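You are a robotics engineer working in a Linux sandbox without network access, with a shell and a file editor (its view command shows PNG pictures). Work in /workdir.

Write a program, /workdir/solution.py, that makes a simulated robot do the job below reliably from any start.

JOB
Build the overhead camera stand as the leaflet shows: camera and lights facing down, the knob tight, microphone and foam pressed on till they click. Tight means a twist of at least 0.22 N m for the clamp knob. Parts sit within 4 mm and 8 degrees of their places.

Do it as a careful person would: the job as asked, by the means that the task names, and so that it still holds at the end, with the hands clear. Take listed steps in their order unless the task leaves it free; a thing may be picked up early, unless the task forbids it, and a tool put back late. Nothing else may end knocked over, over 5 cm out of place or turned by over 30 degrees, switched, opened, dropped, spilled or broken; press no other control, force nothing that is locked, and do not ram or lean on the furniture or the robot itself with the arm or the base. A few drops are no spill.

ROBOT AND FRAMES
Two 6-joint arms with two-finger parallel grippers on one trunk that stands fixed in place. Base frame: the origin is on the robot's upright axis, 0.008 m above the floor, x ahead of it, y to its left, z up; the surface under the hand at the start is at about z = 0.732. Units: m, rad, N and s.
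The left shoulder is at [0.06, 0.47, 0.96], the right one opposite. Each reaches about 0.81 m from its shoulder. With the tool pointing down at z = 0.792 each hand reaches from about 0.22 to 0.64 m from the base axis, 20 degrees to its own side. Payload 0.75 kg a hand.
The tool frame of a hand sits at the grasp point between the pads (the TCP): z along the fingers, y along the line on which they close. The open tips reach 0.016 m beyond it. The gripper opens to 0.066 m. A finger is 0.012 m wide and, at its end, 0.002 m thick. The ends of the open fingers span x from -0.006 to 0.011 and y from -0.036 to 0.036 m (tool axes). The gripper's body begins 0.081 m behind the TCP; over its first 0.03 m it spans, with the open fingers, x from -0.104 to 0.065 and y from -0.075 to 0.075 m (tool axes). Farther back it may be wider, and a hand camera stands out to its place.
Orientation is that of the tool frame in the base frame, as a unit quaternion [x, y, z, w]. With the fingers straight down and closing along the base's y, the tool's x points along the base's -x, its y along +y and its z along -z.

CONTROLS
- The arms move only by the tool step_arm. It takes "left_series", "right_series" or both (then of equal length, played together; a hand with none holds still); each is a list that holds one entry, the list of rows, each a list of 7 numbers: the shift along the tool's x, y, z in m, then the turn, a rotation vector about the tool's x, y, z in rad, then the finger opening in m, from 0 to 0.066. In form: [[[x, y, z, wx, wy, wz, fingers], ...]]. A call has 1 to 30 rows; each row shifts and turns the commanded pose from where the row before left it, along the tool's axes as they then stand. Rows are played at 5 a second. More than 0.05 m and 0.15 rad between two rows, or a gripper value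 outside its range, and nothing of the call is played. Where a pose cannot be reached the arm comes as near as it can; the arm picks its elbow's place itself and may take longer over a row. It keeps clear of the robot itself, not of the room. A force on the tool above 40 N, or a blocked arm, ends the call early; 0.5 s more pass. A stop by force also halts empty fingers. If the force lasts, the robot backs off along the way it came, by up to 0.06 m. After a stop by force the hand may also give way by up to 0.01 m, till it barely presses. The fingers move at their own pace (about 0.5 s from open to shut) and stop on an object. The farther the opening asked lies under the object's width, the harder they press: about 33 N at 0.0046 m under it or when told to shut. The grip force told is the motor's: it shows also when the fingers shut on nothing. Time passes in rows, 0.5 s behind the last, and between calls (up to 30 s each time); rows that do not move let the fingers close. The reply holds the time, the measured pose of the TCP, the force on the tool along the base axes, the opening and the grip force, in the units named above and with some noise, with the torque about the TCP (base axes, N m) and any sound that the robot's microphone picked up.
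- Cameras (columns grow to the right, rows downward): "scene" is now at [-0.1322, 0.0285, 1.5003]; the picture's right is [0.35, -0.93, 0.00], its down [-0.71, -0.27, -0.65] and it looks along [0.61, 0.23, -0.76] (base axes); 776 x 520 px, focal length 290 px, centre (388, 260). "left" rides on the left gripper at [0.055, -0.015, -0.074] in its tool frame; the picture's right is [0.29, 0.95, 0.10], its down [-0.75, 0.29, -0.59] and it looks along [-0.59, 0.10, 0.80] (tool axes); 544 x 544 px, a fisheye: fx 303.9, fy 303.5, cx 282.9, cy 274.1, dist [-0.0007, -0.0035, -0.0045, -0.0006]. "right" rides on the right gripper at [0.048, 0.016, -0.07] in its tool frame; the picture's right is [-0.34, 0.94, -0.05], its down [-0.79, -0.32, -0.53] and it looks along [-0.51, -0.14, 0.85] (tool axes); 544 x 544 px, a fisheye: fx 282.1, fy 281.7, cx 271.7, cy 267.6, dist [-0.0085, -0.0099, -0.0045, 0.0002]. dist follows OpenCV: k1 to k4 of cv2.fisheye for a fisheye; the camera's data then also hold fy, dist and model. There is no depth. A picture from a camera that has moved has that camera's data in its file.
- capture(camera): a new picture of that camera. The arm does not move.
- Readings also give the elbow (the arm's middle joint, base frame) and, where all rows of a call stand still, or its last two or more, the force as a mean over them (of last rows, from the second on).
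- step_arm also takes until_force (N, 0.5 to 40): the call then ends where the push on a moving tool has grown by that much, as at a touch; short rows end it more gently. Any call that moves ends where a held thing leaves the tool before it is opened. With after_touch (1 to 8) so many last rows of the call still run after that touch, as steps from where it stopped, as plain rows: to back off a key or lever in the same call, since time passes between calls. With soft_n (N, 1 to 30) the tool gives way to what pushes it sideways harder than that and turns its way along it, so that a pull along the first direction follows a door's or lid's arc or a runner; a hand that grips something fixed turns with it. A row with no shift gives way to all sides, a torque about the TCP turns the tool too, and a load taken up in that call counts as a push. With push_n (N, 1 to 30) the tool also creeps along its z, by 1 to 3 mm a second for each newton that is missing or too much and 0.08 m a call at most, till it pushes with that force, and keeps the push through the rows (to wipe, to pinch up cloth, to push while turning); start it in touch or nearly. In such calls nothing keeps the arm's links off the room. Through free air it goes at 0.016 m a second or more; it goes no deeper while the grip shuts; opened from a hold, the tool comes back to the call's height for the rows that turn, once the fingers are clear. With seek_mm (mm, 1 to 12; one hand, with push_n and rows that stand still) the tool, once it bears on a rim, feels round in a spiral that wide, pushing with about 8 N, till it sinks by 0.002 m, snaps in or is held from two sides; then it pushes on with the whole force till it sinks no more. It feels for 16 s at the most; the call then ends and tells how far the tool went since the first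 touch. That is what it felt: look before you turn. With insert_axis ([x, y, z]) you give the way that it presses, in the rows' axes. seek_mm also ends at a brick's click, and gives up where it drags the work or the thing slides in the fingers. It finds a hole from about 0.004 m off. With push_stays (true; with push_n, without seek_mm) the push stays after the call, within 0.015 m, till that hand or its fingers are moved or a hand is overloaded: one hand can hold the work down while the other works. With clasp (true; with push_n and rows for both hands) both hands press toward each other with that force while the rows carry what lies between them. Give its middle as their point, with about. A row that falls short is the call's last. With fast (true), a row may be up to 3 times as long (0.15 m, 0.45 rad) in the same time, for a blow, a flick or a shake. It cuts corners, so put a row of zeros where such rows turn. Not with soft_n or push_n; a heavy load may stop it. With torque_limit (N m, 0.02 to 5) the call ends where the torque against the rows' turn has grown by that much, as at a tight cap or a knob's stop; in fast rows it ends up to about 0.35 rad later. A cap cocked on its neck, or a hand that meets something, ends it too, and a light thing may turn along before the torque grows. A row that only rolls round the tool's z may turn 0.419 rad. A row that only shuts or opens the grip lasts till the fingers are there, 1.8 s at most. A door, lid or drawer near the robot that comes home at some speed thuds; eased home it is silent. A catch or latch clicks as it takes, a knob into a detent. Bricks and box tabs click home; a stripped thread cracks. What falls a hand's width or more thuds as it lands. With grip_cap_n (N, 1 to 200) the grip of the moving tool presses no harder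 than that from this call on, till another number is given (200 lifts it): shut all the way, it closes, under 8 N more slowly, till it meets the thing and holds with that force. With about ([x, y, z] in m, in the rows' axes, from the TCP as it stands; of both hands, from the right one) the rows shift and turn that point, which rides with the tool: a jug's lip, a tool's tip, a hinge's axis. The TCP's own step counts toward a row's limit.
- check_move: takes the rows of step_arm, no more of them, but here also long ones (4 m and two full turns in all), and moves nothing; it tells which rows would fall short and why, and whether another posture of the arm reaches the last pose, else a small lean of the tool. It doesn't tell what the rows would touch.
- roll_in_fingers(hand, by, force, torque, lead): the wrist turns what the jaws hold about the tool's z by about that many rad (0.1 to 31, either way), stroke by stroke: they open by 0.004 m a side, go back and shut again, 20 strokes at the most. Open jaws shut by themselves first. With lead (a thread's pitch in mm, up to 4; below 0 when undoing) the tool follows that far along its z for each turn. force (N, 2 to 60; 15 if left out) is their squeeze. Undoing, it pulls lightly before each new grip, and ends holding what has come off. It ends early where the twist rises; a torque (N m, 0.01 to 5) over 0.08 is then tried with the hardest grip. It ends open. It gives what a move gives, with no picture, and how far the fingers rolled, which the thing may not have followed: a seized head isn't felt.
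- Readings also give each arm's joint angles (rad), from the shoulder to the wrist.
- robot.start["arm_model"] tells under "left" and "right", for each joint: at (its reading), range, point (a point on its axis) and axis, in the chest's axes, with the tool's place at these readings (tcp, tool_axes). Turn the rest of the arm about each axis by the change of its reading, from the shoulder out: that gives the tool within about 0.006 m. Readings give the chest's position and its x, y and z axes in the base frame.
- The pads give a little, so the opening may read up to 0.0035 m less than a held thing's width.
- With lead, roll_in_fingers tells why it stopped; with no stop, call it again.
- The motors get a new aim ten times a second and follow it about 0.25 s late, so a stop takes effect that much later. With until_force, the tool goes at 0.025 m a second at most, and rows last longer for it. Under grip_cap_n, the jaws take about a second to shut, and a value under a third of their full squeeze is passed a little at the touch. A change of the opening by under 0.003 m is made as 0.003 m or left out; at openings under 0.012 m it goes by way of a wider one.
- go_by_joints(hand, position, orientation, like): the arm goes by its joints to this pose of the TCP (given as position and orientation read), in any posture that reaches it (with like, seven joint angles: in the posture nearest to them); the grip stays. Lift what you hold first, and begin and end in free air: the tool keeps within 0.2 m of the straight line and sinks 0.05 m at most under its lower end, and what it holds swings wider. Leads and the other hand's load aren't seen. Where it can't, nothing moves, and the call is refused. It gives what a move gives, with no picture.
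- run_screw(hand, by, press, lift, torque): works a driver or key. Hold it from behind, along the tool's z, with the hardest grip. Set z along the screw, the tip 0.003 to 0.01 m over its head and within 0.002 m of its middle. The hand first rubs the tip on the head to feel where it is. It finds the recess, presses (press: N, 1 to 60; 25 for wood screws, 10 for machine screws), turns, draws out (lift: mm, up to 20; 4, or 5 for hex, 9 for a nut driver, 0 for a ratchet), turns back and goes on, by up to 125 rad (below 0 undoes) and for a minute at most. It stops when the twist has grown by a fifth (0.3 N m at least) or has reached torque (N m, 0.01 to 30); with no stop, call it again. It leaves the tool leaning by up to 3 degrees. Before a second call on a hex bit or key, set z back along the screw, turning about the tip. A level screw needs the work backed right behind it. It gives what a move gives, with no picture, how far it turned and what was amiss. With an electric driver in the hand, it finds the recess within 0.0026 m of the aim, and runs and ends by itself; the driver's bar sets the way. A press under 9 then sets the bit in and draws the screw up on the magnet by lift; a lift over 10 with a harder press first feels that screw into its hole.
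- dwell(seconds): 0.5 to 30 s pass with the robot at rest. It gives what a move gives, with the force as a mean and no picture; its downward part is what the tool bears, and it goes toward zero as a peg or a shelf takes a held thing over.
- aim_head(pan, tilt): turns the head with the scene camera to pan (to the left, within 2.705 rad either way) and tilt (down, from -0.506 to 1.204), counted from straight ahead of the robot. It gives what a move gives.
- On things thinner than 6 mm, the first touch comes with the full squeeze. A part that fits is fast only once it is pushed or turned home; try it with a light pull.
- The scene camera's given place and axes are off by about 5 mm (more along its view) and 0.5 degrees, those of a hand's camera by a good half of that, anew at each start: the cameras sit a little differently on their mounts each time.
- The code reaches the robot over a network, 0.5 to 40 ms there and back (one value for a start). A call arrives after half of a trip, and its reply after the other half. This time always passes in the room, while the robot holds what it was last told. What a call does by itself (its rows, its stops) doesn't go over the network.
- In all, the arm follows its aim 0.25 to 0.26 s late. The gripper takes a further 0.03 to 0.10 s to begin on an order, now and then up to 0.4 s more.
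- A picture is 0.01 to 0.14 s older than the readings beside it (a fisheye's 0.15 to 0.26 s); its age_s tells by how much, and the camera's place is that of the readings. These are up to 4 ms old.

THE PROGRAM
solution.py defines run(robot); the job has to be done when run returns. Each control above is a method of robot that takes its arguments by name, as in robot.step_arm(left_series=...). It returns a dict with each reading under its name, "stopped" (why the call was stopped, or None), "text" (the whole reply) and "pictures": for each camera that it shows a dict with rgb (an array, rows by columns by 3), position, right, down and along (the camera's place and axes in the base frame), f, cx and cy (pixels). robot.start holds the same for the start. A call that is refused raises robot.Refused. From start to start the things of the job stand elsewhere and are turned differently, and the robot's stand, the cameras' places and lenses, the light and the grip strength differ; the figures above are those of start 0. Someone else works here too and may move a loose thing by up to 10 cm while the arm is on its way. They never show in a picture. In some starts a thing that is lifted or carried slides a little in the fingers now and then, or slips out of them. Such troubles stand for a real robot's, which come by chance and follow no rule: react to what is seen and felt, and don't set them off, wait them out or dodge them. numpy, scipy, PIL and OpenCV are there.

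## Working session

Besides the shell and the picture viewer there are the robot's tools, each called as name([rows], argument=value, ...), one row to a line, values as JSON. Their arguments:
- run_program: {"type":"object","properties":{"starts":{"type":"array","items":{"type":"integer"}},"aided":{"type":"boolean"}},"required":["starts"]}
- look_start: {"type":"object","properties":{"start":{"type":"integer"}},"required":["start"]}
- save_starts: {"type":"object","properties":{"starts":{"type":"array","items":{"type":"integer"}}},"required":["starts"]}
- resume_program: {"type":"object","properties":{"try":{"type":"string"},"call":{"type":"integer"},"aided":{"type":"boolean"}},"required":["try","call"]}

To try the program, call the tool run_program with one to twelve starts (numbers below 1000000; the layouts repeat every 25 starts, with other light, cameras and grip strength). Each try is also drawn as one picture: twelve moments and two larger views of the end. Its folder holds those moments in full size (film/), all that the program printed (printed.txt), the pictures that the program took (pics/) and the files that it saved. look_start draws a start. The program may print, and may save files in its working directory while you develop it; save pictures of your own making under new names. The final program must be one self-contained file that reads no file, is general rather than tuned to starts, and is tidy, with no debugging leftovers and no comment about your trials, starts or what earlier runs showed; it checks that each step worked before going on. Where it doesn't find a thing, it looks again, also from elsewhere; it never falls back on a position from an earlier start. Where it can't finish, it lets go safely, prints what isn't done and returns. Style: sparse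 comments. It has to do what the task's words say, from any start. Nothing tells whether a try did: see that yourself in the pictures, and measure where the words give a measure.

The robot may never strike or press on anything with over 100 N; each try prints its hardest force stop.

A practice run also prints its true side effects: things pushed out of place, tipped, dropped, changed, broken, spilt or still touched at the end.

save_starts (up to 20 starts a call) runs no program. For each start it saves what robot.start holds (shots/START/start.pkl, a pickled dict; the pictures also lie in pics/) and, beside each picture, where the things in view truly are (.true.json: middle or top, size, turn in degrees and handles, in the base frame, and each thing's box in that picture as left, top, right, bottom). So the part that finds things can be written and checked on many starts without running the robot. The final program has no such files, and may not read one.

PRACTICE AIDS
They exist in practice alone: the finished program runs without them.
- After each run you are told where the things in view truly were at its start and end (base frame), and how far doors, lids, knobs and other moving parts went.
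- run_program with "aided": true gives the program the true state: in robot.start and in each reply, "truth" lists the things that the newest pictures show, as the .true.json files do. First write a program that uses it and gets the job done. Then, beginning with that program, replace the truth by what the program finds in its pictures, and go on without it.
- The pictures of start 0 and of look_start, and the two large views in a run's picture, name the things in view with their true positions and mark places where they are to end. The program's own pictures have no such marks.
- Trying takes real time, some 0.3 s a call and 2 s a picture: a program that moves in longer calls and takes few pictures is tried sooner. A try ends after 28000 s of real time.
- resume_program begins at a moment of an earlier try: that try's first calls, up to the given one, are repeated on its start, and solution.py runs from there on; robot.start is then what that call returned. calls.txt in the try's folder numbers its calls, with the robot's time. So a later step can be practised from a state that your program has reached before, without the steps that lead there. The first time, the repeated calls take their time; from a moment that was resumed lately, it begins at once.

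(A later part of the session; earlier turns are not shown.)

```bash
cd /workdir && ls && wc -l src/*.py && cat src/a_geom.py src/b_shape.py src/c_parts.py
```

```text
__pycache__
dev
mk.sh
pics
runs
shots
solution.py
src
start0
tmp
   120 src/a_geom.py
   142 src/b_shape.py
   243 src/c_parts.py
   190 src/d_view.py
   221 src/e_arm.py
   251 src/f_world.py
   135 src/g_space.py
   146 src/h_plan.py
   299 src/i_find.py
   537 src/j_build.py
  2284 total
"""Builds the overhead camera stand.

The parts are found by colour and located by fitting their edges in the hand cameras' pictures. One Kalman
filter holds their poses together with the arms' joint offsets, the camera mounts and the kit's size.
Each part is then picked (and regripped if need be), sighted over its seat, lowered by feel and checked.
"""
import contextlib
import functools
import heapq
import itertools

import cv2
import numpy as np
from scipy.spatial import ConvexHull
from scipy.spatial.transform import Rotation

MM = 0.001
DEG = np.pi / 180
X, Y, Z = np.eye(3)
norm = np.linalg.norm


class Trouble(Exception):
    """A step did not work."""


# ---------------------------------------------------------------- geometry

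def unit(v):
    v = np.asarray(v, float)
    return v / np.maximum(norm(v, axis=-1, keepdims=True), 1e-12)


def rot(vector):
    return cv2.Rodrigues(np.asarray(vector, float))[0]


def rotvec(R):
    return Rotation.from_matrix(R).as_rotvec()


def pose(R=np.eye(3), p=np.zeros(3)):
    T = np.zeros(np.broadcast_shapes(np.shape(R)[:-2], np.shape(p)[:-1]) + (4, 4))
    T[..., :3, :3], T[..., :3, 3], T[..., 3, 3] = R, p, 1
    return T


def turn(axis, angles):
    """Poses turned about a coordinate axis (0, 1 or 2)."""
    i, j = (axis + 1) % 3, (axis + 2) % 3
    T = np.tile(np.eye(4), np.shape(angles) + (1, 1))
    T[..., i, i] = T[..., j, j] = np.cos(angles)
    T[..., j, i] = np.sin(angles)
    T[..., i, j] = -T[..., j, i]
    return T


def spins(count):
    return turn(2, np.arange(count) * 2 * np.pi / count)


def inv(T):
    R = np.swapaxes(T[..., :3, :3], -1, -2)
    return pose(R, -(R @ T[..., :3, 3:])[..., 0])


def apply(T, points):
    shift = T[..., None, :3, 3] if np.ndim(points) > 1 else T[..., :3, 3]
    return np.asarray(points) @ np.swapaxes(T[..., :3, :3], -1, -2) + shift


def moved(T, shift):
    return pose(T[..., :3, :3], T[..., :3, 3] + shift)


def turned(T, R, pivot):
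    return pose(R, pivot - R @ pivot) @ T


def step(d):
    """The pose of a shift and a rotation vector."""
    return pose(rot(d[3:]), d[:3])


def gap(A, B):
    """The step from A to B in the axes of A."""
    D = inv(A) @ B
    return np.r_[D[:3, 3], rotvec(D[:3, :3])]


def skew(v):
    return np.array([[0, -v[2], v[1]], [v[2], 0, -v[0]], [-v[1], v[0], 0]])


def adjoint(T):
    A = np.zeros((6, 6))
    A[:3, :3] = A[3:, 3:] = T[:3, :3]
    A[:3, 3:] = skew(T[:3, 3]) @ T[:3, :3]
    return A


def swing(a, b):
    """The shortest rotation from direction a to direction b."""
    return rot(unit(np.cross(a, b) + 1e-11 * X) * angle(a, b))


def angle(a, b):
    return np.arctan2(norm(np.cross(a, b), axis=-1), np.sum(np.multiply(a, b), -1))


def heading(v):
    return np.arctan2(v[..., 1], v[..., 0])


def ramp(value, zero, one):
    return np.clip((value - zero) / (one - zero), 0, 1)


def wrap(a, period=2 * np.pi):
    return (a + period / 2) % period - period / 2


# ---------------------------------------------------------------- shapes

class Shape:
    """A part as convex solids, sampled edges and coloured spots. Built in mm, kept in m."""

    def __init__(self, scale, pitch=2.0):
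        self.k, self.pitch, self.fillet = scale * MM, pitch, 0
        self.edges = np.zeros((0, 14))      # point, tangent, two face normals, drawn (1) or sunk (-1), fillet
        self.spots = np.zeros((0, 7))       # point, normal, colour
        self.solids, self.corners, self.cones = [], [], []

    def _edge(self, points, tangents, n1, n2, line=False):
        rows = np.zeros((len(points), 14))
        rows[:, :3], rows[:, 3:6], rows[:, 6:9], rows[:, 9:12] = points * self.k, tangents, n1, n2
        rows[:, 12:] = line, self.fillet * self.k
        self.edges = np.vstack([self.edges, rows])

    def segment(self, a, b, n1=Z, n2=Z, line=False):
        a, b = np.array(a, float), np.array(b, float)
        length = norm(b - a)
        n = int(np.ceil(2 * (length / self.pitch) ** 0.7))
        end = min(0.3, (1.5 + 0.6 * self.fillet) / length)
        self._edge(a + np.linspace(end, 1 - end, n)[:, None] * (b - a), unit(b - a), n1, n2, line)

    def circle(self, x, y, r, z, face=1, wall=0):
        n = int(np.ceil(4 * (np.pi * r / self.pitch) ** 0.7)) + 4
        a = np.arange(n) * 2 * np.pi / n
        out = np.c_[np.cos(a), np.sin(a), 0 * a]
        self._edge([x, y, z] + r * out, np.cross(Z, out), face * Z, wall * out if wall else face * Z)

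    def outline(self, x0, x1, y0, y1, z, face=1, sunk=False):
        ring = [(x0, y0, z), (x1, y0, z), (x1, y1, z), (x0, y1, z)]
        for a, b in zip(ring, np.roll(ring, -1, 0)):
            self.segment(a, b, face * Z, face * Z, -sunk)

    def solid(self, corners):
        corners = np.array(corners, float) * self.k
        self.corners.append(corners)
        self.solids.append(np.unique(ConvexHull(corners).equations.round(7), axis=0))

    def prism(self, ring, z0, z1, foot=True):
        ring = np.c_[ring, np.zeros(len(ring))]
        after = np.roll(ring, -1, 0)
        walls = unit(np.cross(after - ring, Z))
        for a, b, wall, before in zip(ring, after, walls, np.roll(walls, 1, 0)):
            self.segment(a + z1 * Z, b + z1 * Z, Z, wall)
            if foot:
                self.segment(a + z0 * Z, b + z0 * Z, -Z, wall)
            self.segment(a + z0 * Z, a + z1 * Z, before, wall)
        self.solid(np.vstack([ring + z0 * Z, ring + z1 * Z]))

    def box(self, x0, x1, y0, y1, z0, z1, foot=True):
        (x0, x1), (y0, y1) = sorted((x0, x1)), sorted((y0, y1))
        self.prism([(x0, y0), (x1, y0), (x1, y1), (x0, y1)], z0, z1, foot)

    def tray(self, x, y, half_x, half_y, z0, z1, wall=2.8):
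        for k in (-1, 1):
            self.box(x + k * half_x, x + k * (half_x - wall), y - half_y, y + half_y, z0, z1, foot=False)
            for j in (-1, 1):
                self.box(x + k * (half_x - wall), x + k * 0.46 * half_x, y + j * half_y, y + j * (half_y - wall),
                         z0, z1, foot=False)

    def round(self, r, z0, z1, x=0, y=0, top=None, rims=(-1, 1)):
        top = top or r
        for face in rims:
            self.circle(x, y, *((top, z1) if face > 0 else (r, z0)), face, 1)
        self.cones.append(np.array([x, y, r, top, z0, z1]) * self.k)
        self.solid([(x + s * np.cos(a), y + s * np.sin(a), z)
                    for a in np.arange(12) * np.pi / 6 for s, z in ((r, z0), (top, z1))])

    def paint(self, colour, points, normals=Z):
        rows = np.zeros((len(points), 7))
        rows[:, :3], rows[:, 3:6], rows[:, 6] = np.array(points) * self.k, normals, COLOURS.index(colour)
        self.spots = np.vstack([self.spots, rows])

    def paint_ring(self, colour, r, z, face=1, x=0, y=0, n=10):
        a = (np.arange(n) + 0.5) * 2 * np.pi / n
        out = np.c_[np.cos(a), np.sin(a), 0 * a]
        self.paint(colour, [x, y, z] + r * out, face * Z if face else out)

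    def finish(self, prune=True):
        """Drops the edges that lie inside the part or on a joint between its solids."""
        e, keep = self.edges, np.ones(len(self.edges), bool)
        n1, n2 = e[:, 6:9], e[:, 9:12]
        for probe in (0.6 * n1 - 0.2 * n2, 0.6 * n2 - 0.2 * n1):
            keep &= depth_in(self.solids, e[:, :3] + probe * MM) < 0
        self.edges = e[keep | (e[:, 12] < 0) | (not prune)]
        self.points = np.vstack(self.corners)
        self.middle = (self.points.min(0) + self.points.max(0)) / 2
        self.radius = norm(self.points - self.middle, axis=1).max()
        return self

    def seen_from(self, eye):
        """The edge samples that show from a point given in the part's frame; only creases keep their fillet."""
        rows = [self.edges]
        for x, y, r0, r1, z0, z1 in self.cones:
            d = norm(eye[:2] - [x, y])
            r = r0 + (r1 - r0) * (eye[2] - z0) / (z1 - z0)
            if d < 1.15 * abs(r) or d < 0.3 * abs(eye[2] - z0):
                continue
            u = np.linspace(0.15, 0.85, max(2, int((z1 - z0) / self.k / self.pitch)))[:, None]
            for side in (-1, 1):
                out = rot(Z * (heading(eye - [x, y, 0]) + side * np.arccos(r / d)))[:, 0]
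                a, b = [x, y, z0] + r0 * out, [x, y, z1] + r1 * out
                rows.append(np.c_[a + u * (b - a), np.tile(np.r_[unit(b - a), out, out, 0, 0], (len(u), 1))])
        e = np.vstack(rows)
        ray, n1, n2 = unit(eye - e[:, :3]), e[:, 6:9], e[:, 9:12]
        f1, f2, flat = ((a * b).sum(1, keepdims=True) for a, b in ((ray, n1), (ray, n2), (n1, n2)))
        shows = (np.maximum(f1, f2)[:, 0] > 0.12) | (np.arange(len(e)) >= len(self.edges))
        shows[shows] = ~hidden(self.solids, eye, (e[:, :3] + 1.5 * MM * n1 * (e[:, 12:13] < 0))[shows], -0.25 * MM)
        crest = unit(np.where(f1 * f2 < 0, n1 * abs(f2) + n2 * abs(f1), n1 + n2))
        e[:, :3] += e[:, 13:] * (crest - (n1 + n2) / (1 + flat))
        e[:, 13:] *= f1 * f2 > 0
        return e[shows]


def stack(solids):
    return np.vstack(solids), np.cumsum([0] + [len(s) for s in solids[:-1]])


def placed(solids, T):
    back = inv(T)
    return [s @ back for s in solids]


def depth_in(solids, points):
    """How deep each point lies in the nearest solid; negative outside."""
    planes, starts = stack(solids)
    return -np.maximum.reduceat(points @ planes[:, :3].T + planes[:, 3], starts, 1).min(1)


def hidden(solids, eye, points, margin):
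    if not solids or not len(points):
        return np.zeros(len(points), bool)
    planes, starts = stack(solids)
    slope = ((points - eye) @ planes[:, :3].T).astype(np.float32) + 1e-12
    t = (margin - planes[:, :3] @ eye - planes[:, 3]).astype(np.float32) / slope
    enter = np.maximum.reduceat(np.where(slope < 0, t, 0), starts, 1)
    leave = np.minimum.reduceat(np.where(slope > 0, t, 1), starts, 1)
    return (np.maximum(enter, 0) < np.minimum(leave, 1)).any(1)


# ---------------------------------------------------------------- the kit
# Sizes in mm. Each part's z is up as built, its y points to the stand's rear and its origin is at its foot.

COLOURS = ("dark", "pale", "red", "orange", "yellow", "green", "blue", "steel")


def draw_board(m):
    m.box(-400, 400, -160, 160, -8, 0, foot=False)
    ribs = [(x, y, 20, 3) for x in (-350, -190) for y in (36, 82)] + [(x, 108, 4, 12) for x in (-330, -210)]
    for x, y, a, b in ribs + [(180, 63, 18, 3), (180, -110, 30, 3), (279, -103, 6, 15), (325, -103, 2, 15)]:
        m.box(x - a, x + a, y - b, y + b, 0.7, 8)
    m.round(8, 0, 7, -235, -30, rims=())


def draw_leaflet(m):
    face = unit([0, -270, 130])
    corners = [(-213, 0, 0), (213, 0, 0), (213, 130, 270), (-213, 130, 270)]
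    for a, b in zip(corners, np.roll(corners, -1, 0)):
        m.segment(a, b, face, face)
    m.solid(corners + [(-213, 196, 0), (213, 196, 0)])
    m.paint("pale", [(x, 130 * u, 270 * u) for x in (-195, -100, 0, 100, 195) for u in (0.06, 0.3, 0.6, 0.85)], face)


def draw_base(m):
    m.outline(-10.1, 10.1, -10.1, 10.1, 66.1, sunk=True)
    for x in range(-80, 81, 20):
        m.segment((x, -144, 12), (x, -20, 12), line=True)
    for y in range(-132, -31, 20):
        m.segment((-92, y, 12), (92, y, 12), line=True)
    m.fillet = 1
    m.box(-99.85, 99.85, -151.8, 27.8, 2.1, 12)
    m.box(-18.8, 18.8, -18.8, 18.8, 12, 67.7, foot=False)
    m.tray(62, 0, 28.6, 19.6, 12, 18.7)
    m.paint("dark", [(x, y, 12) for x in (-90, -50, 50, 90) for y in (-142, -82, -42, 23)])


def draw_post(m):
    m.box(-10, 10, -10, 10, 0, 150.3)
    m.box(-6, 6, -6, 6, 150.3, 207, foot=False)
    m.round(3.75, 207, 222.7, rims=(1,))
    for side in spins(4)[:, :3, 0]:
        m.paint("steel", [(10 if z < 150 else 6) * side + z * Z for z in range(8, 205, 16)], side)


def draw_hub(m, height, colour):
    m.box(-13.95, 13.95, -13.95, 13.95, 0.3, height - 0.3)
    for z, face in ((0.3, -1), (height - 0.3, 1)):
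        m.outline(-6.15, 6.15, -6.15, 6.15, z, face)
        m.paint_ring(colour, 11, z, face, n=8)
    for side in spins(4)[:, :3, 0]:
        m.paint(colour, [14 * side + k * np.cross(side, Z) + height / 2 * Z for k in (-8, 8)], side)


def draw_yoke(m):
    draw_hub(m, 22, "red")
    m.box(-92, 92, -28, -13.95, 0.3, 7.4)
    for k in (-1, 1):
        m.box(68 * k, 92 * k, -53, -28, 0.3, 7.4)
        m.box(58 * k, 102 * k, -97, -53, 0.3, 7.4)
        for z, face in ((0.3, -1), (7.4, 1)):
            m.circle(80 * k, -75, 15.45, z, face)
            m.paint("red", [(x * k, y, z) for x, y in ((25, -21), (55, -21), (80, -21), (80, -45), (64, -91),
                                                      (96, -91), (64, -59), (96, -59))], face * Z)


def draw_boom(m):
    draw_hub(m, 22, "blue")
    m.box(-12, 12, 13.95, 69.7, 0.3, 7.6)
    m.box(-12, 12, -76.2, -13.95, 0.3, 7.6)
    m.box(-32.8, 32.8, -123.8, -76.2, 0.3, 7)
    m.round(3.6, 7.6, 31.3, y=56, rims=(1,))
    m.round(3.2, 7.6, 17, y=-48, rims=(1,))
    m.tray(0, -100, 32.8, 23.8, 7, 13.6)
    for z, face in ((0.3, -1), (7.6, 1)):
        m.circle(12, -100, 12.45, min(z, 7), face)
        m.paint("blue", [(x, y, z) for x in (-8, 8) for y in (64, 30, -30, -65)]
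                + [(-22, -88, z), (-22, -112, z), (-8, -100, z), (24, -116, z), (24, -84, z)], face * Z)


def draw_spacer(m):
    draw_hub(m, 14, "dark")


def draw_ring(m, radius, height, bore, colour):
    m.round(radius, 0, height)
    m.paint_ring(colour, radius, height / 2, 0)
    for z, face in ((0, -1), (height, 1)):
        m.circle(0, 0, bore, z, face)
        m.paint_ring(colour, 0.7 * radius, z, face)


def draw_washer(m):
    draw_ring(m, 12, 3, 4.3, "steel")


def draw_weight(m):
    draw_ring(m, 18.9, 17.9, 4.5, "yellow")


def draw_knob(m):
    m.prism(17 * spins(6)[:, :2, 0], 8, 20)
    m.round(9, 0, 8, rims=(-1,))
    m.circle(0, 0, 4.15, 20)
    m.paint_ring("dark", 10, 20)
    m.paint_ring("dark", 12, 8, -1)
    m.paint_ring("dark", 14.8, 14, 0, n=6)


def draw_puck(m):
    m.round(20, 9.7, 27.8, rims=(-1,))
    m.circle(0, 0, 15.2, 9.7, -1)
    m.circle(0, 0, 5.1, 28.2)
    m.fillet = 1.5
    m.round(15.05, 0, 9.7, rims=(-1,))
    m.fillet = 2.7
    m.circle(0, 0, 20, 27.8, wall=1)
    m.paint_ring("dark", 13, 27.8)
    m.paint_ring("dark", 20, 18, 0)
    m.paint_ring("yellow", 2, 28, n=4)
    m.paint_ring("pale", 14.8, 4, 0)
    m.paint_ring("pale", 8, 0, -1)


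def draw_battery(m):
    m.outline(-10.1, 10.1, -4.65, 4.65, 18.2)
    m.fillet = 2.1
    m.box(-25, 25, -16, 16, 0, 18)
    for colour, z, face in (("pale", 18.2, 1), ("green", 0, -1)):
        m.paint(colour, [(x, y, z) for x in np.linspace(-7, 7, 6) for y in (-2, 0, 2)], face * Z)
    for k in (-1, 1):
        m.paint("green", [(x, y, 9 + 9 * k) for x in (-18, 0, 18) for y in (-11, 11)], k * Z)
        m.paint("green", [(x, 16 * k, 9) for x in (-18, 0, 18)], k * Y)
        m.paint("green", [(25 * k, y, 9) for y in (-9, 9)], k * X)


def draw_camera(m):
    m.round(11.7, 0, 7, x=12, rims=(-1,))
    m.outline(-25, 16.2, -16.1, 16.1, 30.9)
    m.circle(22.35, 8.9, 3.15, 30.9)
    m.fillet = 2.1
    m.box(-29, 29, -20, 20, 7, 30.5)
    m.paint("dark", [(x, y, 31) for x in (-21, -5, 10) for y in (-10, 10)])
    m.paint("pale", [(22, y, 30.5) for y in (-14, -8, -2)])
    m.paint_ring("red", 0.5, 31, x=22.35, y=8.9, n=2)
    for k in (-1, 1):
        m.paint("pale", [(x, 20 * k, 20) for x in (-18, 0, 18)], k * Y)
        m.paint("pale", [(29 * k, y, 20) for y in (-10, 10)], k * X)
        m.paint("pale", [(x, 10 * k, 7) for x in (-22, -10)], -Z)


def draw_microphone(m):
    m.round(9, 0, 26)
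    m.round(5.9, 26, 37, rims=(-1,))
    m.round(5.9, 37, 39, top=4, rims=(1,))
    m.circle(0, 0, 3.6, 0, -1)
    for colour, radius, z in (("pale", 9, 6), ("pale", 9, 19), ("dark", 5.9, 30), ("dark", 5.9, 35)):
        m.paint_ring(colour, radius, z, 0)
    m.paint_ring("dark", 2, 39, n=3)


def draw_foam(m):
    m.round(12, 18.5, 23.6, top=9.2, rims=(1,))
    m.circle(0, 0, 6.25, 0, -1)
    m.fillet = 0.8
    m.round(12, 0, 18.5, rims=(-1,))
    for radius, z, face in ((12, 5, 0), (12, 15, 0), (5, 23.6, 1), (9, 0, -1)):
        m.paint_ring("orange", radius, z, face)


def finger_shape(opening):
    m = Shape(1, 1.5)
    for k in (-1, 1):
        a, b, c, d, e, f, g, h, *root = (np.array([x, k * (y + opening / MM / 2), z]) for x, y, z in (
            (-1.5, -0.1, 16), (8.6, -0.1, 16), (-17.6, 4.3, -30), (17.2, 4.8, -30), (8.6, 1.45, 16), (17.2, 22.7, -30),
            (-1.5, 1.45, 16), (-17.6, 22.7, -30), (-24, 2, -54), (-24, 24, -54), (22, 2, -42), (22, 25, -42),
            (30, 0, -53), (30, 24, -53), (24, 0, -80), (24, 24, -80)))
        flank = unit(np.cross(Y, b - d))
        m.segment(a, c, -k * Y, -X)
        m.segment(b, d, -k * Y, flank)
        m.segment(e, f, flank, k * unit(np.cross(e - f, X)))
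        m.segment(a, b, -k * Y, Z)
        m.solid([a, b, c, d, e, f, g, h])
        m.solid([c, d, f, h] + root[:4])
        m.solid(root)
    return m.finish(prune=False)


class Kind:
    """What a part looks like, where it goes and how it may be held.

    seat: the part that carries it and its place there; rise: how far above that it first meets its seat,
    of which lead is a loose fit; drop: how far above its seat it has to be let go; clicks: it is a push fit;
    sides: turns about z that leave it the same (0: round); flips: it fits either way up;
    floors: how many of its solids are too flat to hide anything; soft: it squashes in the grip;
    grips: middle, closing axis and width of each pinch, with how far the fingertips reach past the middle.
    """

    def __init__(self, draw, colours, seat=None, rise=0, sides=1, grips=(), flips=False, pitch=1.5,
                 lead=0, drop=0, clicks=False, floors=0, soft=False):
        self.draw, self.seat, self.sides, self.grips, self.pitch = draw, seat, sides, grips, pitch
        self.heights, self.clicks, self.floors = np.array([rise, rise - lead, drop]) * MM, clicks, floors
        self.colours = [COLOURS.index(colour) for colour in colours.split()]
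        self.keyed, self.soft = sides in (1, 2, 4), soft
        self.twins = spins(sides or 24)
        if flips:
            self.twins = np.concatenate([self.twins, self.twins @ turn(0, np.pi)])


HUB_GRIPS = [((0, -1, 12), X, 28, 7), ((0, 0, 16), Y, 28, 4), ((0, 0, 17), X, 28, 2)]
PUCK_GRIPS = [((0, 0, 19), Y, 40, 4), ((0, 0, 22), Y, 40, 2)]
KIT = {
    "board": Kind(draw_board, "", pitch=5, floors=12),
    "leaflet": Kind(draw_leaflet, "pale", pitch=7),
    "base": Kind(draw_base, "dark", pitch=3, floors=1),
    "post": Kind(draw_post, "pale", ("base", 0, 0, 12), 55.5, 4,
                 [((0, 0, z), Y, 20, b) for z, b in ((100, 6), (125, 6), (78, 5), (110, 2), (140, 2), (50, 2), (25, 2))],
                 pitch=2.5),
    "yoke": Kind(draw_yoke, "red", ("post", 0, 0, 150.2), 72.8, 1,
                 HUB_GRIPS + [((x, -21, 4), Y, 14, 2) for x in (-40, 40)], pitch=3, lead=16),
    "spacer": Kind(draw_spacer, "dark", ("post", 0, 0, 172.3), 50.7, 4, [((0, 0, 7), Y, 28, 2), ((0, 0, 11), Y, 28, 1)],
                   flips=True, lead=16),
    "boom": Kind(draw_boom, "blue", ("post", 0, 0, 186.4), 36.6, 1,
                 HUB_GRIPS + [((0, y, 4), X, 24, 2) for y in (-30, -62)], pitch=2.5, lead=16),
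    "washer": Kind(draw_washer, "pale", ("post", 0, 0, 208.4), 14.6, 0, [((0, 0, 1.5), Y, 24, b) for b in (2.5, 0.9)],
                   flips=True, drop=4),
    "knob": Kind(draw_knob, "dark", ("post", 0, 0, 211.4), 11.6, 6,
                 [((0, 0, z), axis, 33.5, b) for z, b in ((14, 5), (16, 2)) for axis in (Y, X)]),
    "battery": Kind(draw_battery, "green", ("base", 62, 0, 13.8), 5.2, 2,
                    [((0, 0, 11), Y, 32, 2), ((0, 0, 12), X, 50, 2)] + [((x, 0, 13), Y, 32, 2) for x in (-16, 16)]
                    + [((0, y, 13), X, 50, 2) for y in (-10, 10)]),
    "first light": Kind(draw_puck, "dark", ("yoke", 80, -75, -2.2), 9.5, 0, PUCK_GRIPS),
    "second light": Kind(draw_puck, "dark", ("yoke", -80, -75, -2.2), 9.5, 0, PUCK_GRIPS),
    "weight": Kind(draw_weight, "yellow", ("boom", 0, 56, 8), 24, 0, [((0, 0, 9), Y, 38, 3), ((0, 0, 13), Y, 38, 2)],
                   flips=True),
    "camera": Kind(draw_camera, "pale dark", ("boom", 0, -100, 1), 6.8, 1,
                   [((0, 0, 22), Y, 40, 4), ((0, 0, 23), X, 58, 4)] + [((x, 0, 24), Y, 40, 3) for x in (-15, 15)]),
    "microphone": Kind(draw_microphone, "pale dark", ("boom", 0, -48, 8), 10, 0,
                       [((0, 0, z), Y, 18, b) for z, b in ((16, 4), (20, 2), (8, 2))], clicks=True),
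    "foam": Kind(draw_foam, "orange", ("microphone", 0, 0, 26.7), 12.3, 0, [((0, 0, 12), Y, 24, 5), ((0, 0, 15), Y, 24, 2)],
                 clicks=True, soft=True),
}
```

```bash
cd /workdir && cat src/d_view.py src/e_arm.py
```

```text
# ---------------------------------------------------------------- pictures

def camera_pose(picture):
    axes = np.stack([picture["right"], picture["down"], picture["along"]], 1)
    return pose(Rotation.from_matrix(axes).as_matrix(), picture["position"])


class Match:
    """A shape's pose in a camera's frame, with the share of its edges and colours that were found there."""

    def __init__(self, M, score=0.0, count=0, colours=0.0, information=None):
        self.M, self.score, self.count, self.colours, self.information = M, score, count, colours, information
        self.surprise = 0.0

    @property
    def merit(self):
        """Ranks rival poses: the right one explains many edges and the colours too."""
        return self.score * self.colours ** 0.5 * self.count ** 0.2


class Head:
    name, q = "scene", None

    def __init__(self):
        self.mount, self.white = None, np.ones(3)

    def eye(self, _):
        return self.mount


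class View:
    def __init__(self, picture, camera):
        self.camera, self.q, self.lens = camera, camera.q, picture.get("dist")
        self.focal = np.array([picture["f"], picture.get("fy", picture["f"])])
        self.centre = np.array([picture["cx"], picture["cy"]])
        self.image = cv2.GaussianBlur(picture["rgb"].astype(np.float32), (0, 0), 0.7)
        self.size = np.array(self.image.shape[1::-1])
        self.fingers = [] if self.q is None else placed(finger_shape(camera.width).solids, inv(camera.mount))
        self.blockers, self.grains = self.fingers, {}
        self.glare = np.clip(0.97 * np.percentile(self.image[::2, ::2, 1], 99.8), 205, 240)

    @property
    def pose(self):
        return self.camera.eye(self.q)

    def balance(self, uv):
        """Takes the camera's colour cast from places that are mostly grey."""
        pixels = self.sample(uv[None])[0].clip(1)
        self.camera.white = np.median(pixels / pixels.mean(1, keepdims=True), 0)

    def tints(self):
        """How well each pixel shows each of the colours, from 0 to 1."""
        rgb = self.image / self.camera.white.astype(np.float32)
        red, green, blue = np.moveaxis(np.log(rgb + 7), 2, 0)
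        warm, gold, hue, light = red - green, green - blue, red - blue, np.log(rgb.mean(2) + 1)
        light += 1.2 * hue - np.median(np.r_[4.8, light[(hue > 0.3) & (hue < 0.8) & (light > 4)]])
        grey = ramp(np.minimum(warm, gold), -0.25, -0.12)
        bright = [ramp(warm, 0.75, 1.05), ramp(warm, 0.36, 0.52) * ramp(warm, 1.3, 1.05) * ramp(gold, 0.1, 0.25),
                  ramp(gold, 0.58, 0.8) * ramp(abs(warm - 0.22), 0.4, 0.27),
                  ramp(warm, -0.05, -0.22) * ramp(gold, 0, 0.2), ramp(gold, -0.12, -0.28)]
        neutral = grey * ramp(hue, 0.38, 0.24)
        return np.dstack([grey * ramp(hue, 0.8, 0.55) * ramp(light, 0.2, -0.1), neutral * ramp(light, -0.1, 0.12),
                          *bright, np.maximum(neutral, 0.45 * (1 - np.max(bright, 0)))])

    def project(self, P):
        if self.lens is None:
            return P[..., :2] / np.maximum(P[..., 2:], 1e-3) * self.focal + self.centre
        r = np.hypot(P[..., 0], P[..., 1])
        t = np.arctan2(r, P[..., 2])
        bent = t * np.polyval([*self.lens[::-1], 1], t * t)
        return P[..., :2] * (bent / np.maximum(r, 1e-9))[..., None] * self.focal + self.centre

    def inside(self, uv):
        within = (uv > 4).all(-1) & (uv < self.size - 5).all(-1)
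        return within if self.lens is None else within & (norm((uv - self.centre) / self.focal, axis=-1) < 0.95)

    def sample(self, uv, image=None, mode=cv2.INTER_CUBIC):
        uv = uv.astype(np.float32)
        return cv2.remap(self.image if image is None else image, uv[..., 0], uv[..., 1], mode,
                         borderMode=cv2.BORDER_REPLICATE)

    def shows(self, P):
        return self.inside(self.project(P)) & (P[:, 2] > 0.01) & ~hidden(self.blockers, np.zeros(3), P, 0.7 * MM)

    def edges(self, shape, M, fine=True):
        """The visible edge samples, their places in the picture and their normals there. Fine ones include the grid."""
        e = shape.seen_from(inv(M)[:3, 3])
        e = e[self.shows(apply(M, e[:, :3])) & (fine | (e[:, 12] < 1))]
        uv = self.project(apply(M, e[:, :3]))
        return e, uv, unit(self.project(apply(M, e[:, :3] + 1e-4 * e[:, 3:6])) - uv)[:, ::-1] * [1, -1]

    def crossings(self, e, uv, normal, reach):
        """The three clearest edges across each sample: their offsets in pixels and their weights."""
        offsets = np.arange(-reach - 3, reach + 4)
        along = normal[:, None, ::-1] * [-1, 1]
        profile = sum(self.sample(uv[:, None] + offsets[:, None] * normal[:, None] + k * along)
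                      for k in (-1.5, 0, 1.5)) / 3
        light = np.maximum(profile.mean(2), 0)
        ridge = 1.3 * np.maximum(2 * light[:, 2:-2] - light[:, :-4] - light[:, 4:], 0)
        change = np.where(e[:, 12:13] > 0, ridge, norm(profile[:, 3:-1] - profile[:, 1:-3], axis=2))
        a, b, c = change[:, :-2], change[:, 1:-1], change[:, 2:]
        place = offsets[3:-3] + np.clip((a - c) / np.minimum(2 * (a - 2 * b + c), -1e-6), -0.5, 0.5)
        contrast = (b / (5 + 0.06 * light[:, 3:-3])) ** 2
        weight = ((b > a) & (b >= c)) * contrast / (1 + contrast) * np.sqrt(b / (b.max(1, keepdims=True) + 1e-6))
        best = np.argsort(-weight, 1)[:, :3]
        return np.take_along_axis(place, best, 1), np.take_along_axis(weight, best, 1)

    def slopes(self, M, points, normal):
        P = apply(M, points)
        uv = self.project(P)
        g = np.stack([((self.project(P + 1e-5 * axis) - uv) * normal).sum(1) for axis in M[:3, :3].T], 1) / 1e-5
        return uv, np.c_[g, np.cross(points, g)]

    def fit(self, shape, M, expected, doubt, reaches):
        """Pulls the shape's edges onto the picture's, against a prior pose with covariance doubt."""
        prior = np.linalg.inv(doubt)
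        for reach in reaches:
            e, start, normal = self.edges(shape, M, reach < 5)
            if len(e) < 6:
                return Match(M)
            offsets, weights = self.crossings(e, start, normal, reach)
            for spread in reach * np.array([0.6, 0.45, 0.3, 0.3]):
                uv, J = self.slopes(M, e[:, :3], normal)
                misses = offsets - ((uv - start) * normal).sum(1)[:, None]
                trust = weights * np.exp(-0.5 * (misses / spread) ** 2)
                pick = np.arange(len(e)), trust.argmax(1)
                W = trust[pick] / (1.5 * spread) ** 2 / (1 + (e[:, 13] / MM) ** 2)
                H = J.T @ (J * W[:, None])
                M = M @ step(np.linalg.solve(H + prior, J.T @ (W * misses[pick]) + prior @ gap(M, expected)))
        colours = self.agreement(shape, M)[0]
        score = trust[pick].mean() * min(1, 0.4 + 0.8 * colours)
        H *= 60 / (60 + len(e))
        depth_doubt = np.r_[shape.middle - inv(M)[:3, 3], 0, 0, 0] * 0.3 * MM / shape.radius
        pull = H @ depth_doubt
        return Match(M, score, len(e), colours, H - np.outer(pull, pull) / (1 + pull @ depth_doubt))

    def spots(self, shape, M):
        """The visible colour spots: their places in the picture, their colours and their weights."""
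        s, eye = shape.spots, inv(M)[:3, 3]
        facing = (unit(eye - s[:, :3]) * s[:, 3:6]).sum(1)
        seen = (facing > 0.25) & self.shows(apply(M, s[:, :3])) & ~hidden(shape.solids, eye, s[:, :3] + MM * s[:, 3:6], 0)
        return self.project(apply(M, s[seen, :3])), s[seen, 6].astype(int), facing[seen]

    def agreement(self, shape, M, shifts=np.zeros((1, 2))):
        uv, colours, weights = self.spots(shape, M)
        u, v = np.clip(uv + shifts[:, None] + 0.5, 0, self.size - 1).astype(int).T
        glare = self.image[v, u, 1] > self.glare
        return (weights @ np.maximum(self.tints[v, u, colours[:, None]], 0.6 * glare) + 0.4) / (weights.sum() + 0.5)

    def directions(self, blur):
        """The picture's edges as doubled-angle vectors."""
        if blur not in self.grains:
            image = cv2.GaussianBlur(self.image, (0, 0), 0.6 * blur)
            scale = (24 + 0.32 * image.mean(2, keepdims=True)) / blur ** 0.5
            gx, gy = cv2.Sobel(image, -1, 1, 0) / scale, cv2.Sobel(image, -1, 0, 1) / scale
            xx, yy, xy = (gx * gx).sum(2), (gy * gy).sum(2), (gx * gy).sum(2)
            grain = np.dstack([xx - yy, 2 * xy]) / (1 + xx + yy)[..., None]
            self.grains[blur] = cv2.GaussianBlur(grain, (0, 0), 1.2 * blur)
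        return self.grains[blur]

    def sweep(self, shape, poses):
        """How well the edges of a wooden shape agree with the picture's in each of the poses."""
        M, scores = inv(self.pose) @ poses, []
        e = shape.seen_from(inv(M[len(M) // 2])[:3, 3])
        e = e[norm(apply(M[len(M) // 2], e[:, :3]), axis=1) < 0.45]
        covered = cv2.dilate(cv2.erode(self.tints[..., :-1].max(2), np.ones((5, 5))), np.ones((17, 17)))
        grain = self.directions(2) * (1 - covered.astype(np.float32))[..., None]
        for some in np.array_split(M, 12):
            uv, ahead = (self.project(apply(some, e[:, :3] + k * e[:, 3:6])) for k in (0, MM))
            u, v = np.moveaxis(unit(ahead - uv), 2, 0)
            found = self.sample(uv, grain, cv2.INTER_NEAREST) * self.inside(uv)[..., None] if len(e) else uv
            scores.extend((found[..., 0] * (v * v - u * u) - 2 * found[..., 1] * u * v).sum(1))
        return np.array(scores)

    def slide(self, shape, M, reach, blur=1):
        """Shifts the shape across the picture to where its edges and colours agree best."""
        e, uv, n = (a[::max(1, len(a) // 150)] for a in self.edges(shape, M, False))
        if len(e) < 6:
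            return Match(M)
        marks = 2 * blur * np.arange(-(reach // (2 * blur)), reach // (2 * blur) + 1)
        shifts = np.stack(np.meshgrid(marks, marks), -1).reshape(-1, 2)
        found = self.sample(uv + shifts[:, None], self.directions(blur), cv2.INTER_NEAREST)
        scores = found.reshape(len(shifts), -1) @ np.c_[n[:, 0] ** 2 - n[:, 1] ** 2, 2 * n[:, 0] * n[:, 1]].ravel()
        scores = scores / (len(e) + 8) * (0.3 + 0.7 * self.agreement(shape, M, shifts))
        middle = apply(M, e[:, :3].mean(0))
        J = (self.project(middle + 1e-5 * np.eye(3)) - self.project(middle)).T / 1e-5
        return Match(moved(M, np.linalg.pinv(J) @ shifts[scores.argmax()]), scores.max(), len(e))


# ---------------------------------------------------------------- arms

AXES = (2, 1, 1, 2, 1, 2)
LINKS = np.array([(0, 0, 0), (0, 0, 0), (0.05955, 0, 0.3), (0, 0, 0.3), (0, 0, 0), (0, 0, 0), (0, 0, 0.1998)])
LOWEST = np.array([-3.04, -1.8, 0.42, -3.04, -1.8, -3.04])
HIGHEST = np.array([3.04, 1.2, 3.0, 3.04, 2.17, 3.04])
DOWN = pose(np.diag([-1.0, 1, -1]))
WIDEST = 0.066
PINCH = np.array([3.5, 0, 12]) * MM
JERKINESS = np.array([1.0, 1.3, 2.2, 0.9, 1.3, 1.2]) * 1e-3
STIFFNESS = np.array([100, 300, 230, 30, 50, 30])
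PLAY = np.array([(0, 6), (0, 0), (9, 7.5), (0, 2.7), (3, 2.3), (0, 4)]) * 1e-3     # each joint's sag and dead band
PLAY_PER_REACH = np.outer(np.arange(6) == 1, [0.045, 0.027])


def chain(root, q):
    """The frames of the six joints and of the tool."""
    frames = [root]
    for j, axis in enumerate(AXES):
        frames.append(frames[-1] @ moved(turn(axis, q[..., j]), LINKS[j]))
    return frames[1:] + [frames[-1] @ pose(p=LINKS[6])]


def twists(frames, point):
    """How each joint shifts a point of the hand and turns it, in the base's axes."""
    return np.array([np.r_[np.cross(F[:3, a], point - F[:3, 3]), F[:3, a]] for F, a in zip(frames, AXES)]).T


def solve_chain(T):
    """Joint angles for tool poses given from the shoulder: [..., wrist bent down or up, joint]."""
    upper, fore, kink = norm(LINKS[2]), norm(LINKS[3]), np.arctan2(LINKS[2, 0], LINKS[2, 2])
    wrist = apply(T, -LINKS[6])
    cosine = ((wrist ** 2).sum(-1) - upper ** 2 - fore ** 2) / (2 * upper * fore)
    bend = np.arccos(np.clip(cosine, -1, 1))
    q0, q2 = heading(wrist), bend + kink
    q1 = (np.arctan2(norm(wrist[..., :2], axis=-1), wrist[..., 2]) - kink
          - np.arctan2(fore * np.sin(bend), upper + fore * np.cos(bend)))
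    M = turn(1, -q1 - q2) @ turn(2, -q0) @ T
    q = np.stack([q0, q1, q2, heading(M[..., 2]), np.arccos(np.clip(M[..., 2, 2], -1, 1)),
                  np.arctan2(M[..., 2, 1], -M[..., 2, 0])], -1)
    return np.stack([q, wrap(q * [1, 1, 1, 1, -1, 1] + [0, 0, 0, np.pi, 0, np.pi])], -2)


def strain(q):
    """How awkward a posture is; infinite where the arm can't work in it."""
    room = np.minimum(q - LOWEST, HIGHEST - q).min(-1)
    cost = (np.maximum(0.9 - q[..., 2], 0) / 0.3) ** 2 + (np.maximum(0.55 - abs(q[..., 4]), 0) / 0.2) ** 2
    cost = cost + (np.maximum(0.2 - room, 0) / 0.12) ** 2 + (q[..., 3] / 2.2) ** 4
    return np.where((room > 0.04) & (abs(q[..., 4]) > 0.18), cost, np.inf)


class Arm:
    def __init__(self, robot, name, side):
        self.robot, self.name, self.side = robot, name, side
        self.shoulder, self.signs = pose(p=[0.06, 0.47 * side, 0.96]), np.array([-side, 1, 1, -side, 1, -side])
        self.home = np.array([-0.1 * side, -0.45, 1.85, 0, 1.5, 0])
        self.held, self.grasp, self.intent, self.white = None, None, [], np.ones(3)
        self.read(robot.start)
        self.command, self.opening = self.q.copy(), WIDEST
        self.mount = inv(self.rated(self.q)) @ camera_pose(robot.start["pictures"][name])
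        self.offsets, self.root, self.slack = np.zeros(6), self.shoulder, np.eye(4)
        self.own_play, self.play_doubt = PLAY.copy(), np.tile(np.diag([3e-3, 1.5e-3]) ** 2, (6, 1, 1))

    def read(self, reply):
        """Takes in a reply; the tool's position refines the coarsely rounded joint angles."""
        q = np.delete(reply[self.name + "_joint angles"], 2) * self.signs
        frames = chain(self.shoulder, q)
        J = twists(frames, frames[-1][:3, 3])[:3]
        self.q = q + J.T @ np.linalg.solve(J @ J.T + 0.04 * np.eye(3), reply[self.name + "_position"] - frames[-1][:3, 3])
        self.width, self.force = reply[self.name + "_width"], np.array(reply[self.name + "_wrist_force"])
        self.torque, self.reply = np.array(reply[self.name + "_ft_torque"]), reply
        if self.held and any(sound in str(reply.get("heard")) for sound in ("snap", "click")):
            self.held.clicked = True

    def play(self, q):
        return (self.own_play + PLAY_PER_REACH * norm(chain(np.eye(4), q)[3][:2, 3])).T

    def rated(self, q):
        return chain(self.shoulder, q)[-1]

    def frames(self, q):
        frames = chain(self.root, q + self.offsets)
        return frames[:-1] + [frames[-1] @ self.slack]

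    @property
    def pose(self):
        return self.frames(self.q)[-1]

    @property
    def pinch(self):
        return apply(self.pose, PINCH)

    def eye(self, q):
        return self.frames(q)[-1] @ self.mount

    def postures(self, T):
        return solve_chain(inv(self.root) @ T @ inv(self.slack)) - self.offsets

    def joints(self, T, near):
        both = self.postures(T)
        both = near + wrap(both - near)
        return both[abs(both - near).sum(1).argmin()]

    def line(self, q, T, pitch=0.01):
        """The joint angles along the straight way from posture q to pose T."""
        start = self.frames(q)[-1]
        d = gap(start, T)
        count = int(np.ceil(max(norm(d[:3]) / pitch, norm(d[3:]) / min(0.1, 8 * pitch), 1e-3)))
        path = [q]
        for k in range(count):
            path.append(self.joints(start @ step(d * (k + 1) / count), path[-1]))

    def send(self, commands, opening=None, **options):
        self.opening = self.opening if opening is None else float(np.clip(opening, 0, WIDEST))
        run_up = np.linspace(self.command, commands[0], 2 + int(abs(commands[0] - self.command).sum() / 0.07))
        commands = np.vstack([run_up[1:-1], commands])
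        poses = self.rated(np.vstack([self.command, commands]))
        rows = [gap(A, B).tolist() + [self.opening] for A, B in zip(poses, poses[1:])]
        for first in range(0, len(rows), 30):
            try:
                self.read(self.robot.step_arm(**{self.name + "_series": [rows[first:first + 30]]}, **options))
            except self.robot.Refused as refusal:
                raise Trouble(f"the {self.name} arm's move was refused: {refusal}") from refusal
            self.command = commands[:first + 30][-1].copy()
            if self.reply["stopped"] or "out of reach" in self.reply["text"]:
                reason = self.reply["stopped"] or "out of reach"
                self.resync()
                raise Trouble(f"the {self.name} arm stopped: {reason}")

    def resync(self):
        """Gives the arm a known aim that holds it where it is without straining."""
        self.command = self.q - self.play(self.q)[0]
        T = self.rated(self.command)
        like = np.insert(self.command * self.signs, 2, 0)
        try:
            self.read(self.robot.go_by_joints(hand=self.name, position=T[:3, 3].tolist(), like=like.tolist(),
                                              orientation=Rotation.from_matrix(T[:3, :3]).as_quat().tolist()))
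        except self.robot.Refused:
            self.play_doubt[:, 0, 0] += 0.01 ** 2

    def set_fingers(self, opening, force=200):
        self.send(np.array([self.command] * 2), opening, grip_cap_n=force)

    def travel(self, stops, speed=1.0):
        """Moves briskly through joint postures."""
        sag, band = self.play(stops[-1])
        stops = np.vstack([self.command, np.array(stops) - sag])
        stops[1:] += np.clip(np.diff(stops, axis=0), -band, band)
        fine = np.vstack([np.linspace(a, b, 40, endpoint=False) for a, b in zip(stops, stops[1:])] + [stops[-1]])
        T = self.rated(fine)
        D = inv(T[:-1]) @ T[1:]
        effort = np.max([norm(D[:, :3, 3], axis=1) / 0.045, norm(rotvec(D[:, :3, :3]), axis=1) / 0.14,
                         abs(np.diff(fine, axis=0)).max(1) / 0.2], 0)
        to_corner = abs(np.cumsum(effort)[:, None] - np.cumsum(effort)[39::40]).min(1)
        along = np.r_[0, np.cumsum(effort * (1 + 2 * np.exp(-to_corner / 0.6)) / speed + 1e-9)]
        count = int(along[-1] + 3)
        pace = np.minimum(1, np.minimum(np.arange(count) / 2 + 0.5, np.arange(count)[::-1] / 3 + 1 / 6))
        marks = np.cumsum(pace) / pace.sum() * along[-1]
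        self.play_doubt[:, 0, 0] = np.maximum(self.play_doubt[:, 0, 0], 2.5e-3 ** 2)
        self.own_play += 0.2 * (PLAY - self.own_play)
        self.send(np.array([np.interp(marks, along, joint) for joint in fine.T]).T)
        self.resync()

    def follow(self, path, free=True, **options):
        """Plays a slow joint path, leading each joint by its friction. In free air the friction is learned."""
        if (path[1:] < LOWEST - 0.01).any() or (path[1:] > HIGHEST + 0.01).any():
            raise Trouble(f"the {self.name} arm can't reach there")
        before, ways = self.q, []
        for k in range(len(path) - 1):
            ahead = path[k + 1:] - path[k]
            first = ahead[(abs(ahead) > 7e-4).argmax(0), range(6)]
            ways.append(np.where(abs(first) > 7e-4, np.sign(first), ways[-1] if ways else 0))
        ways = np.array([0.8 * ways[0]] + ways)
        sag, band = self.play(path[-1])
        self.send(path - sag + ways * band, **options)
        for j in np.flatnonzero(ways[-1] * free):
            way, stuck = ways[-1, j], abs(self.q[j] - before[j]) < 7e-4
            P, h = self.play_doubt[j], np.array([1, -way])
            P[0, 0] += (1.2e-3 if stuck else 0.7e-3) ** 2
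            gain = P @ h / (h @ P @ h + JERKINESS[j] ** 2)
            self.own_play[j] += gain * np.clip(self.q[j] - path[-1, j] - stuck * way * 5e-4, -0.012, 0.012)
            P -= np.outer(gain, h @ P)

    def glide(self, T, speed=0.05, free=True):
        path = self.line(self.q, T, speed / 5)
        self.follow(np.vstack([path[:-1], 0.25 * path[-2] + 0.75 * path[-1], path[-1]]), free)

    def relax(self):
        self.follow(np.array([self.q, self.q]), free=False)

    def push(self, point, force):
        """Loads the soft joints so that a point of the hand presses with about this force and no other."""
        sag, band = self.play(self.q)
        lead = twists(self.frames(self.q), point)[:3].T @ force / STIFFNESS
        self.send(np.linspace(self.command, self.q - sag + lead + np.clip(3 * lead, -band, band), 4)[1:])

    def error(self, T, point):
        """The shift of a point of the hand and the turn that would bring the tool to T, in the base's axes."""
        now = self.pose
        return np.r_[apply(T, point) - apply(now, point), rotvec(T[:3, :3] @ now[:3, :3].T)]

    def settle(self, T, point, across, up, twist, tries=8):
        """Nudges the fewest and finest joints that bring a point of the hand within the tolerances."""
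        weight = 1 / np.array([across, across, up, twist, twist, twist])
        for _ in range(tries):
            error = self.error(T, point) * weight
            if max(norm(error[:2]), abs(error[2]), norm(error[3:])) < 1:
                return True
            J = twists(self.frames(self.q), apply(self.pose, point)) * weight[:, None]
            choices = []
            for used in list(itertools.product((0, 1), repeat=6))[1:]:
                A = J * used
                dq = np.linalg.solve(A.T @ A + np.eye(6) / 0.05 ** 2, A.T @ error)
                dq = np.sign(dq) * np.maximum(abs(dq), 1e-3) * used
                choices.append((((error - J @ dq) ** 2).sum() + ((A * JERKINESS) ** 2).sum(), dq))
            dq = min(choices, key=lambda choice: choice[0])[1]
            self.follow(np.linspace(self.q, self.q + dq, 2 + int(abs(dq).max() / 0.015)))
        return False
```

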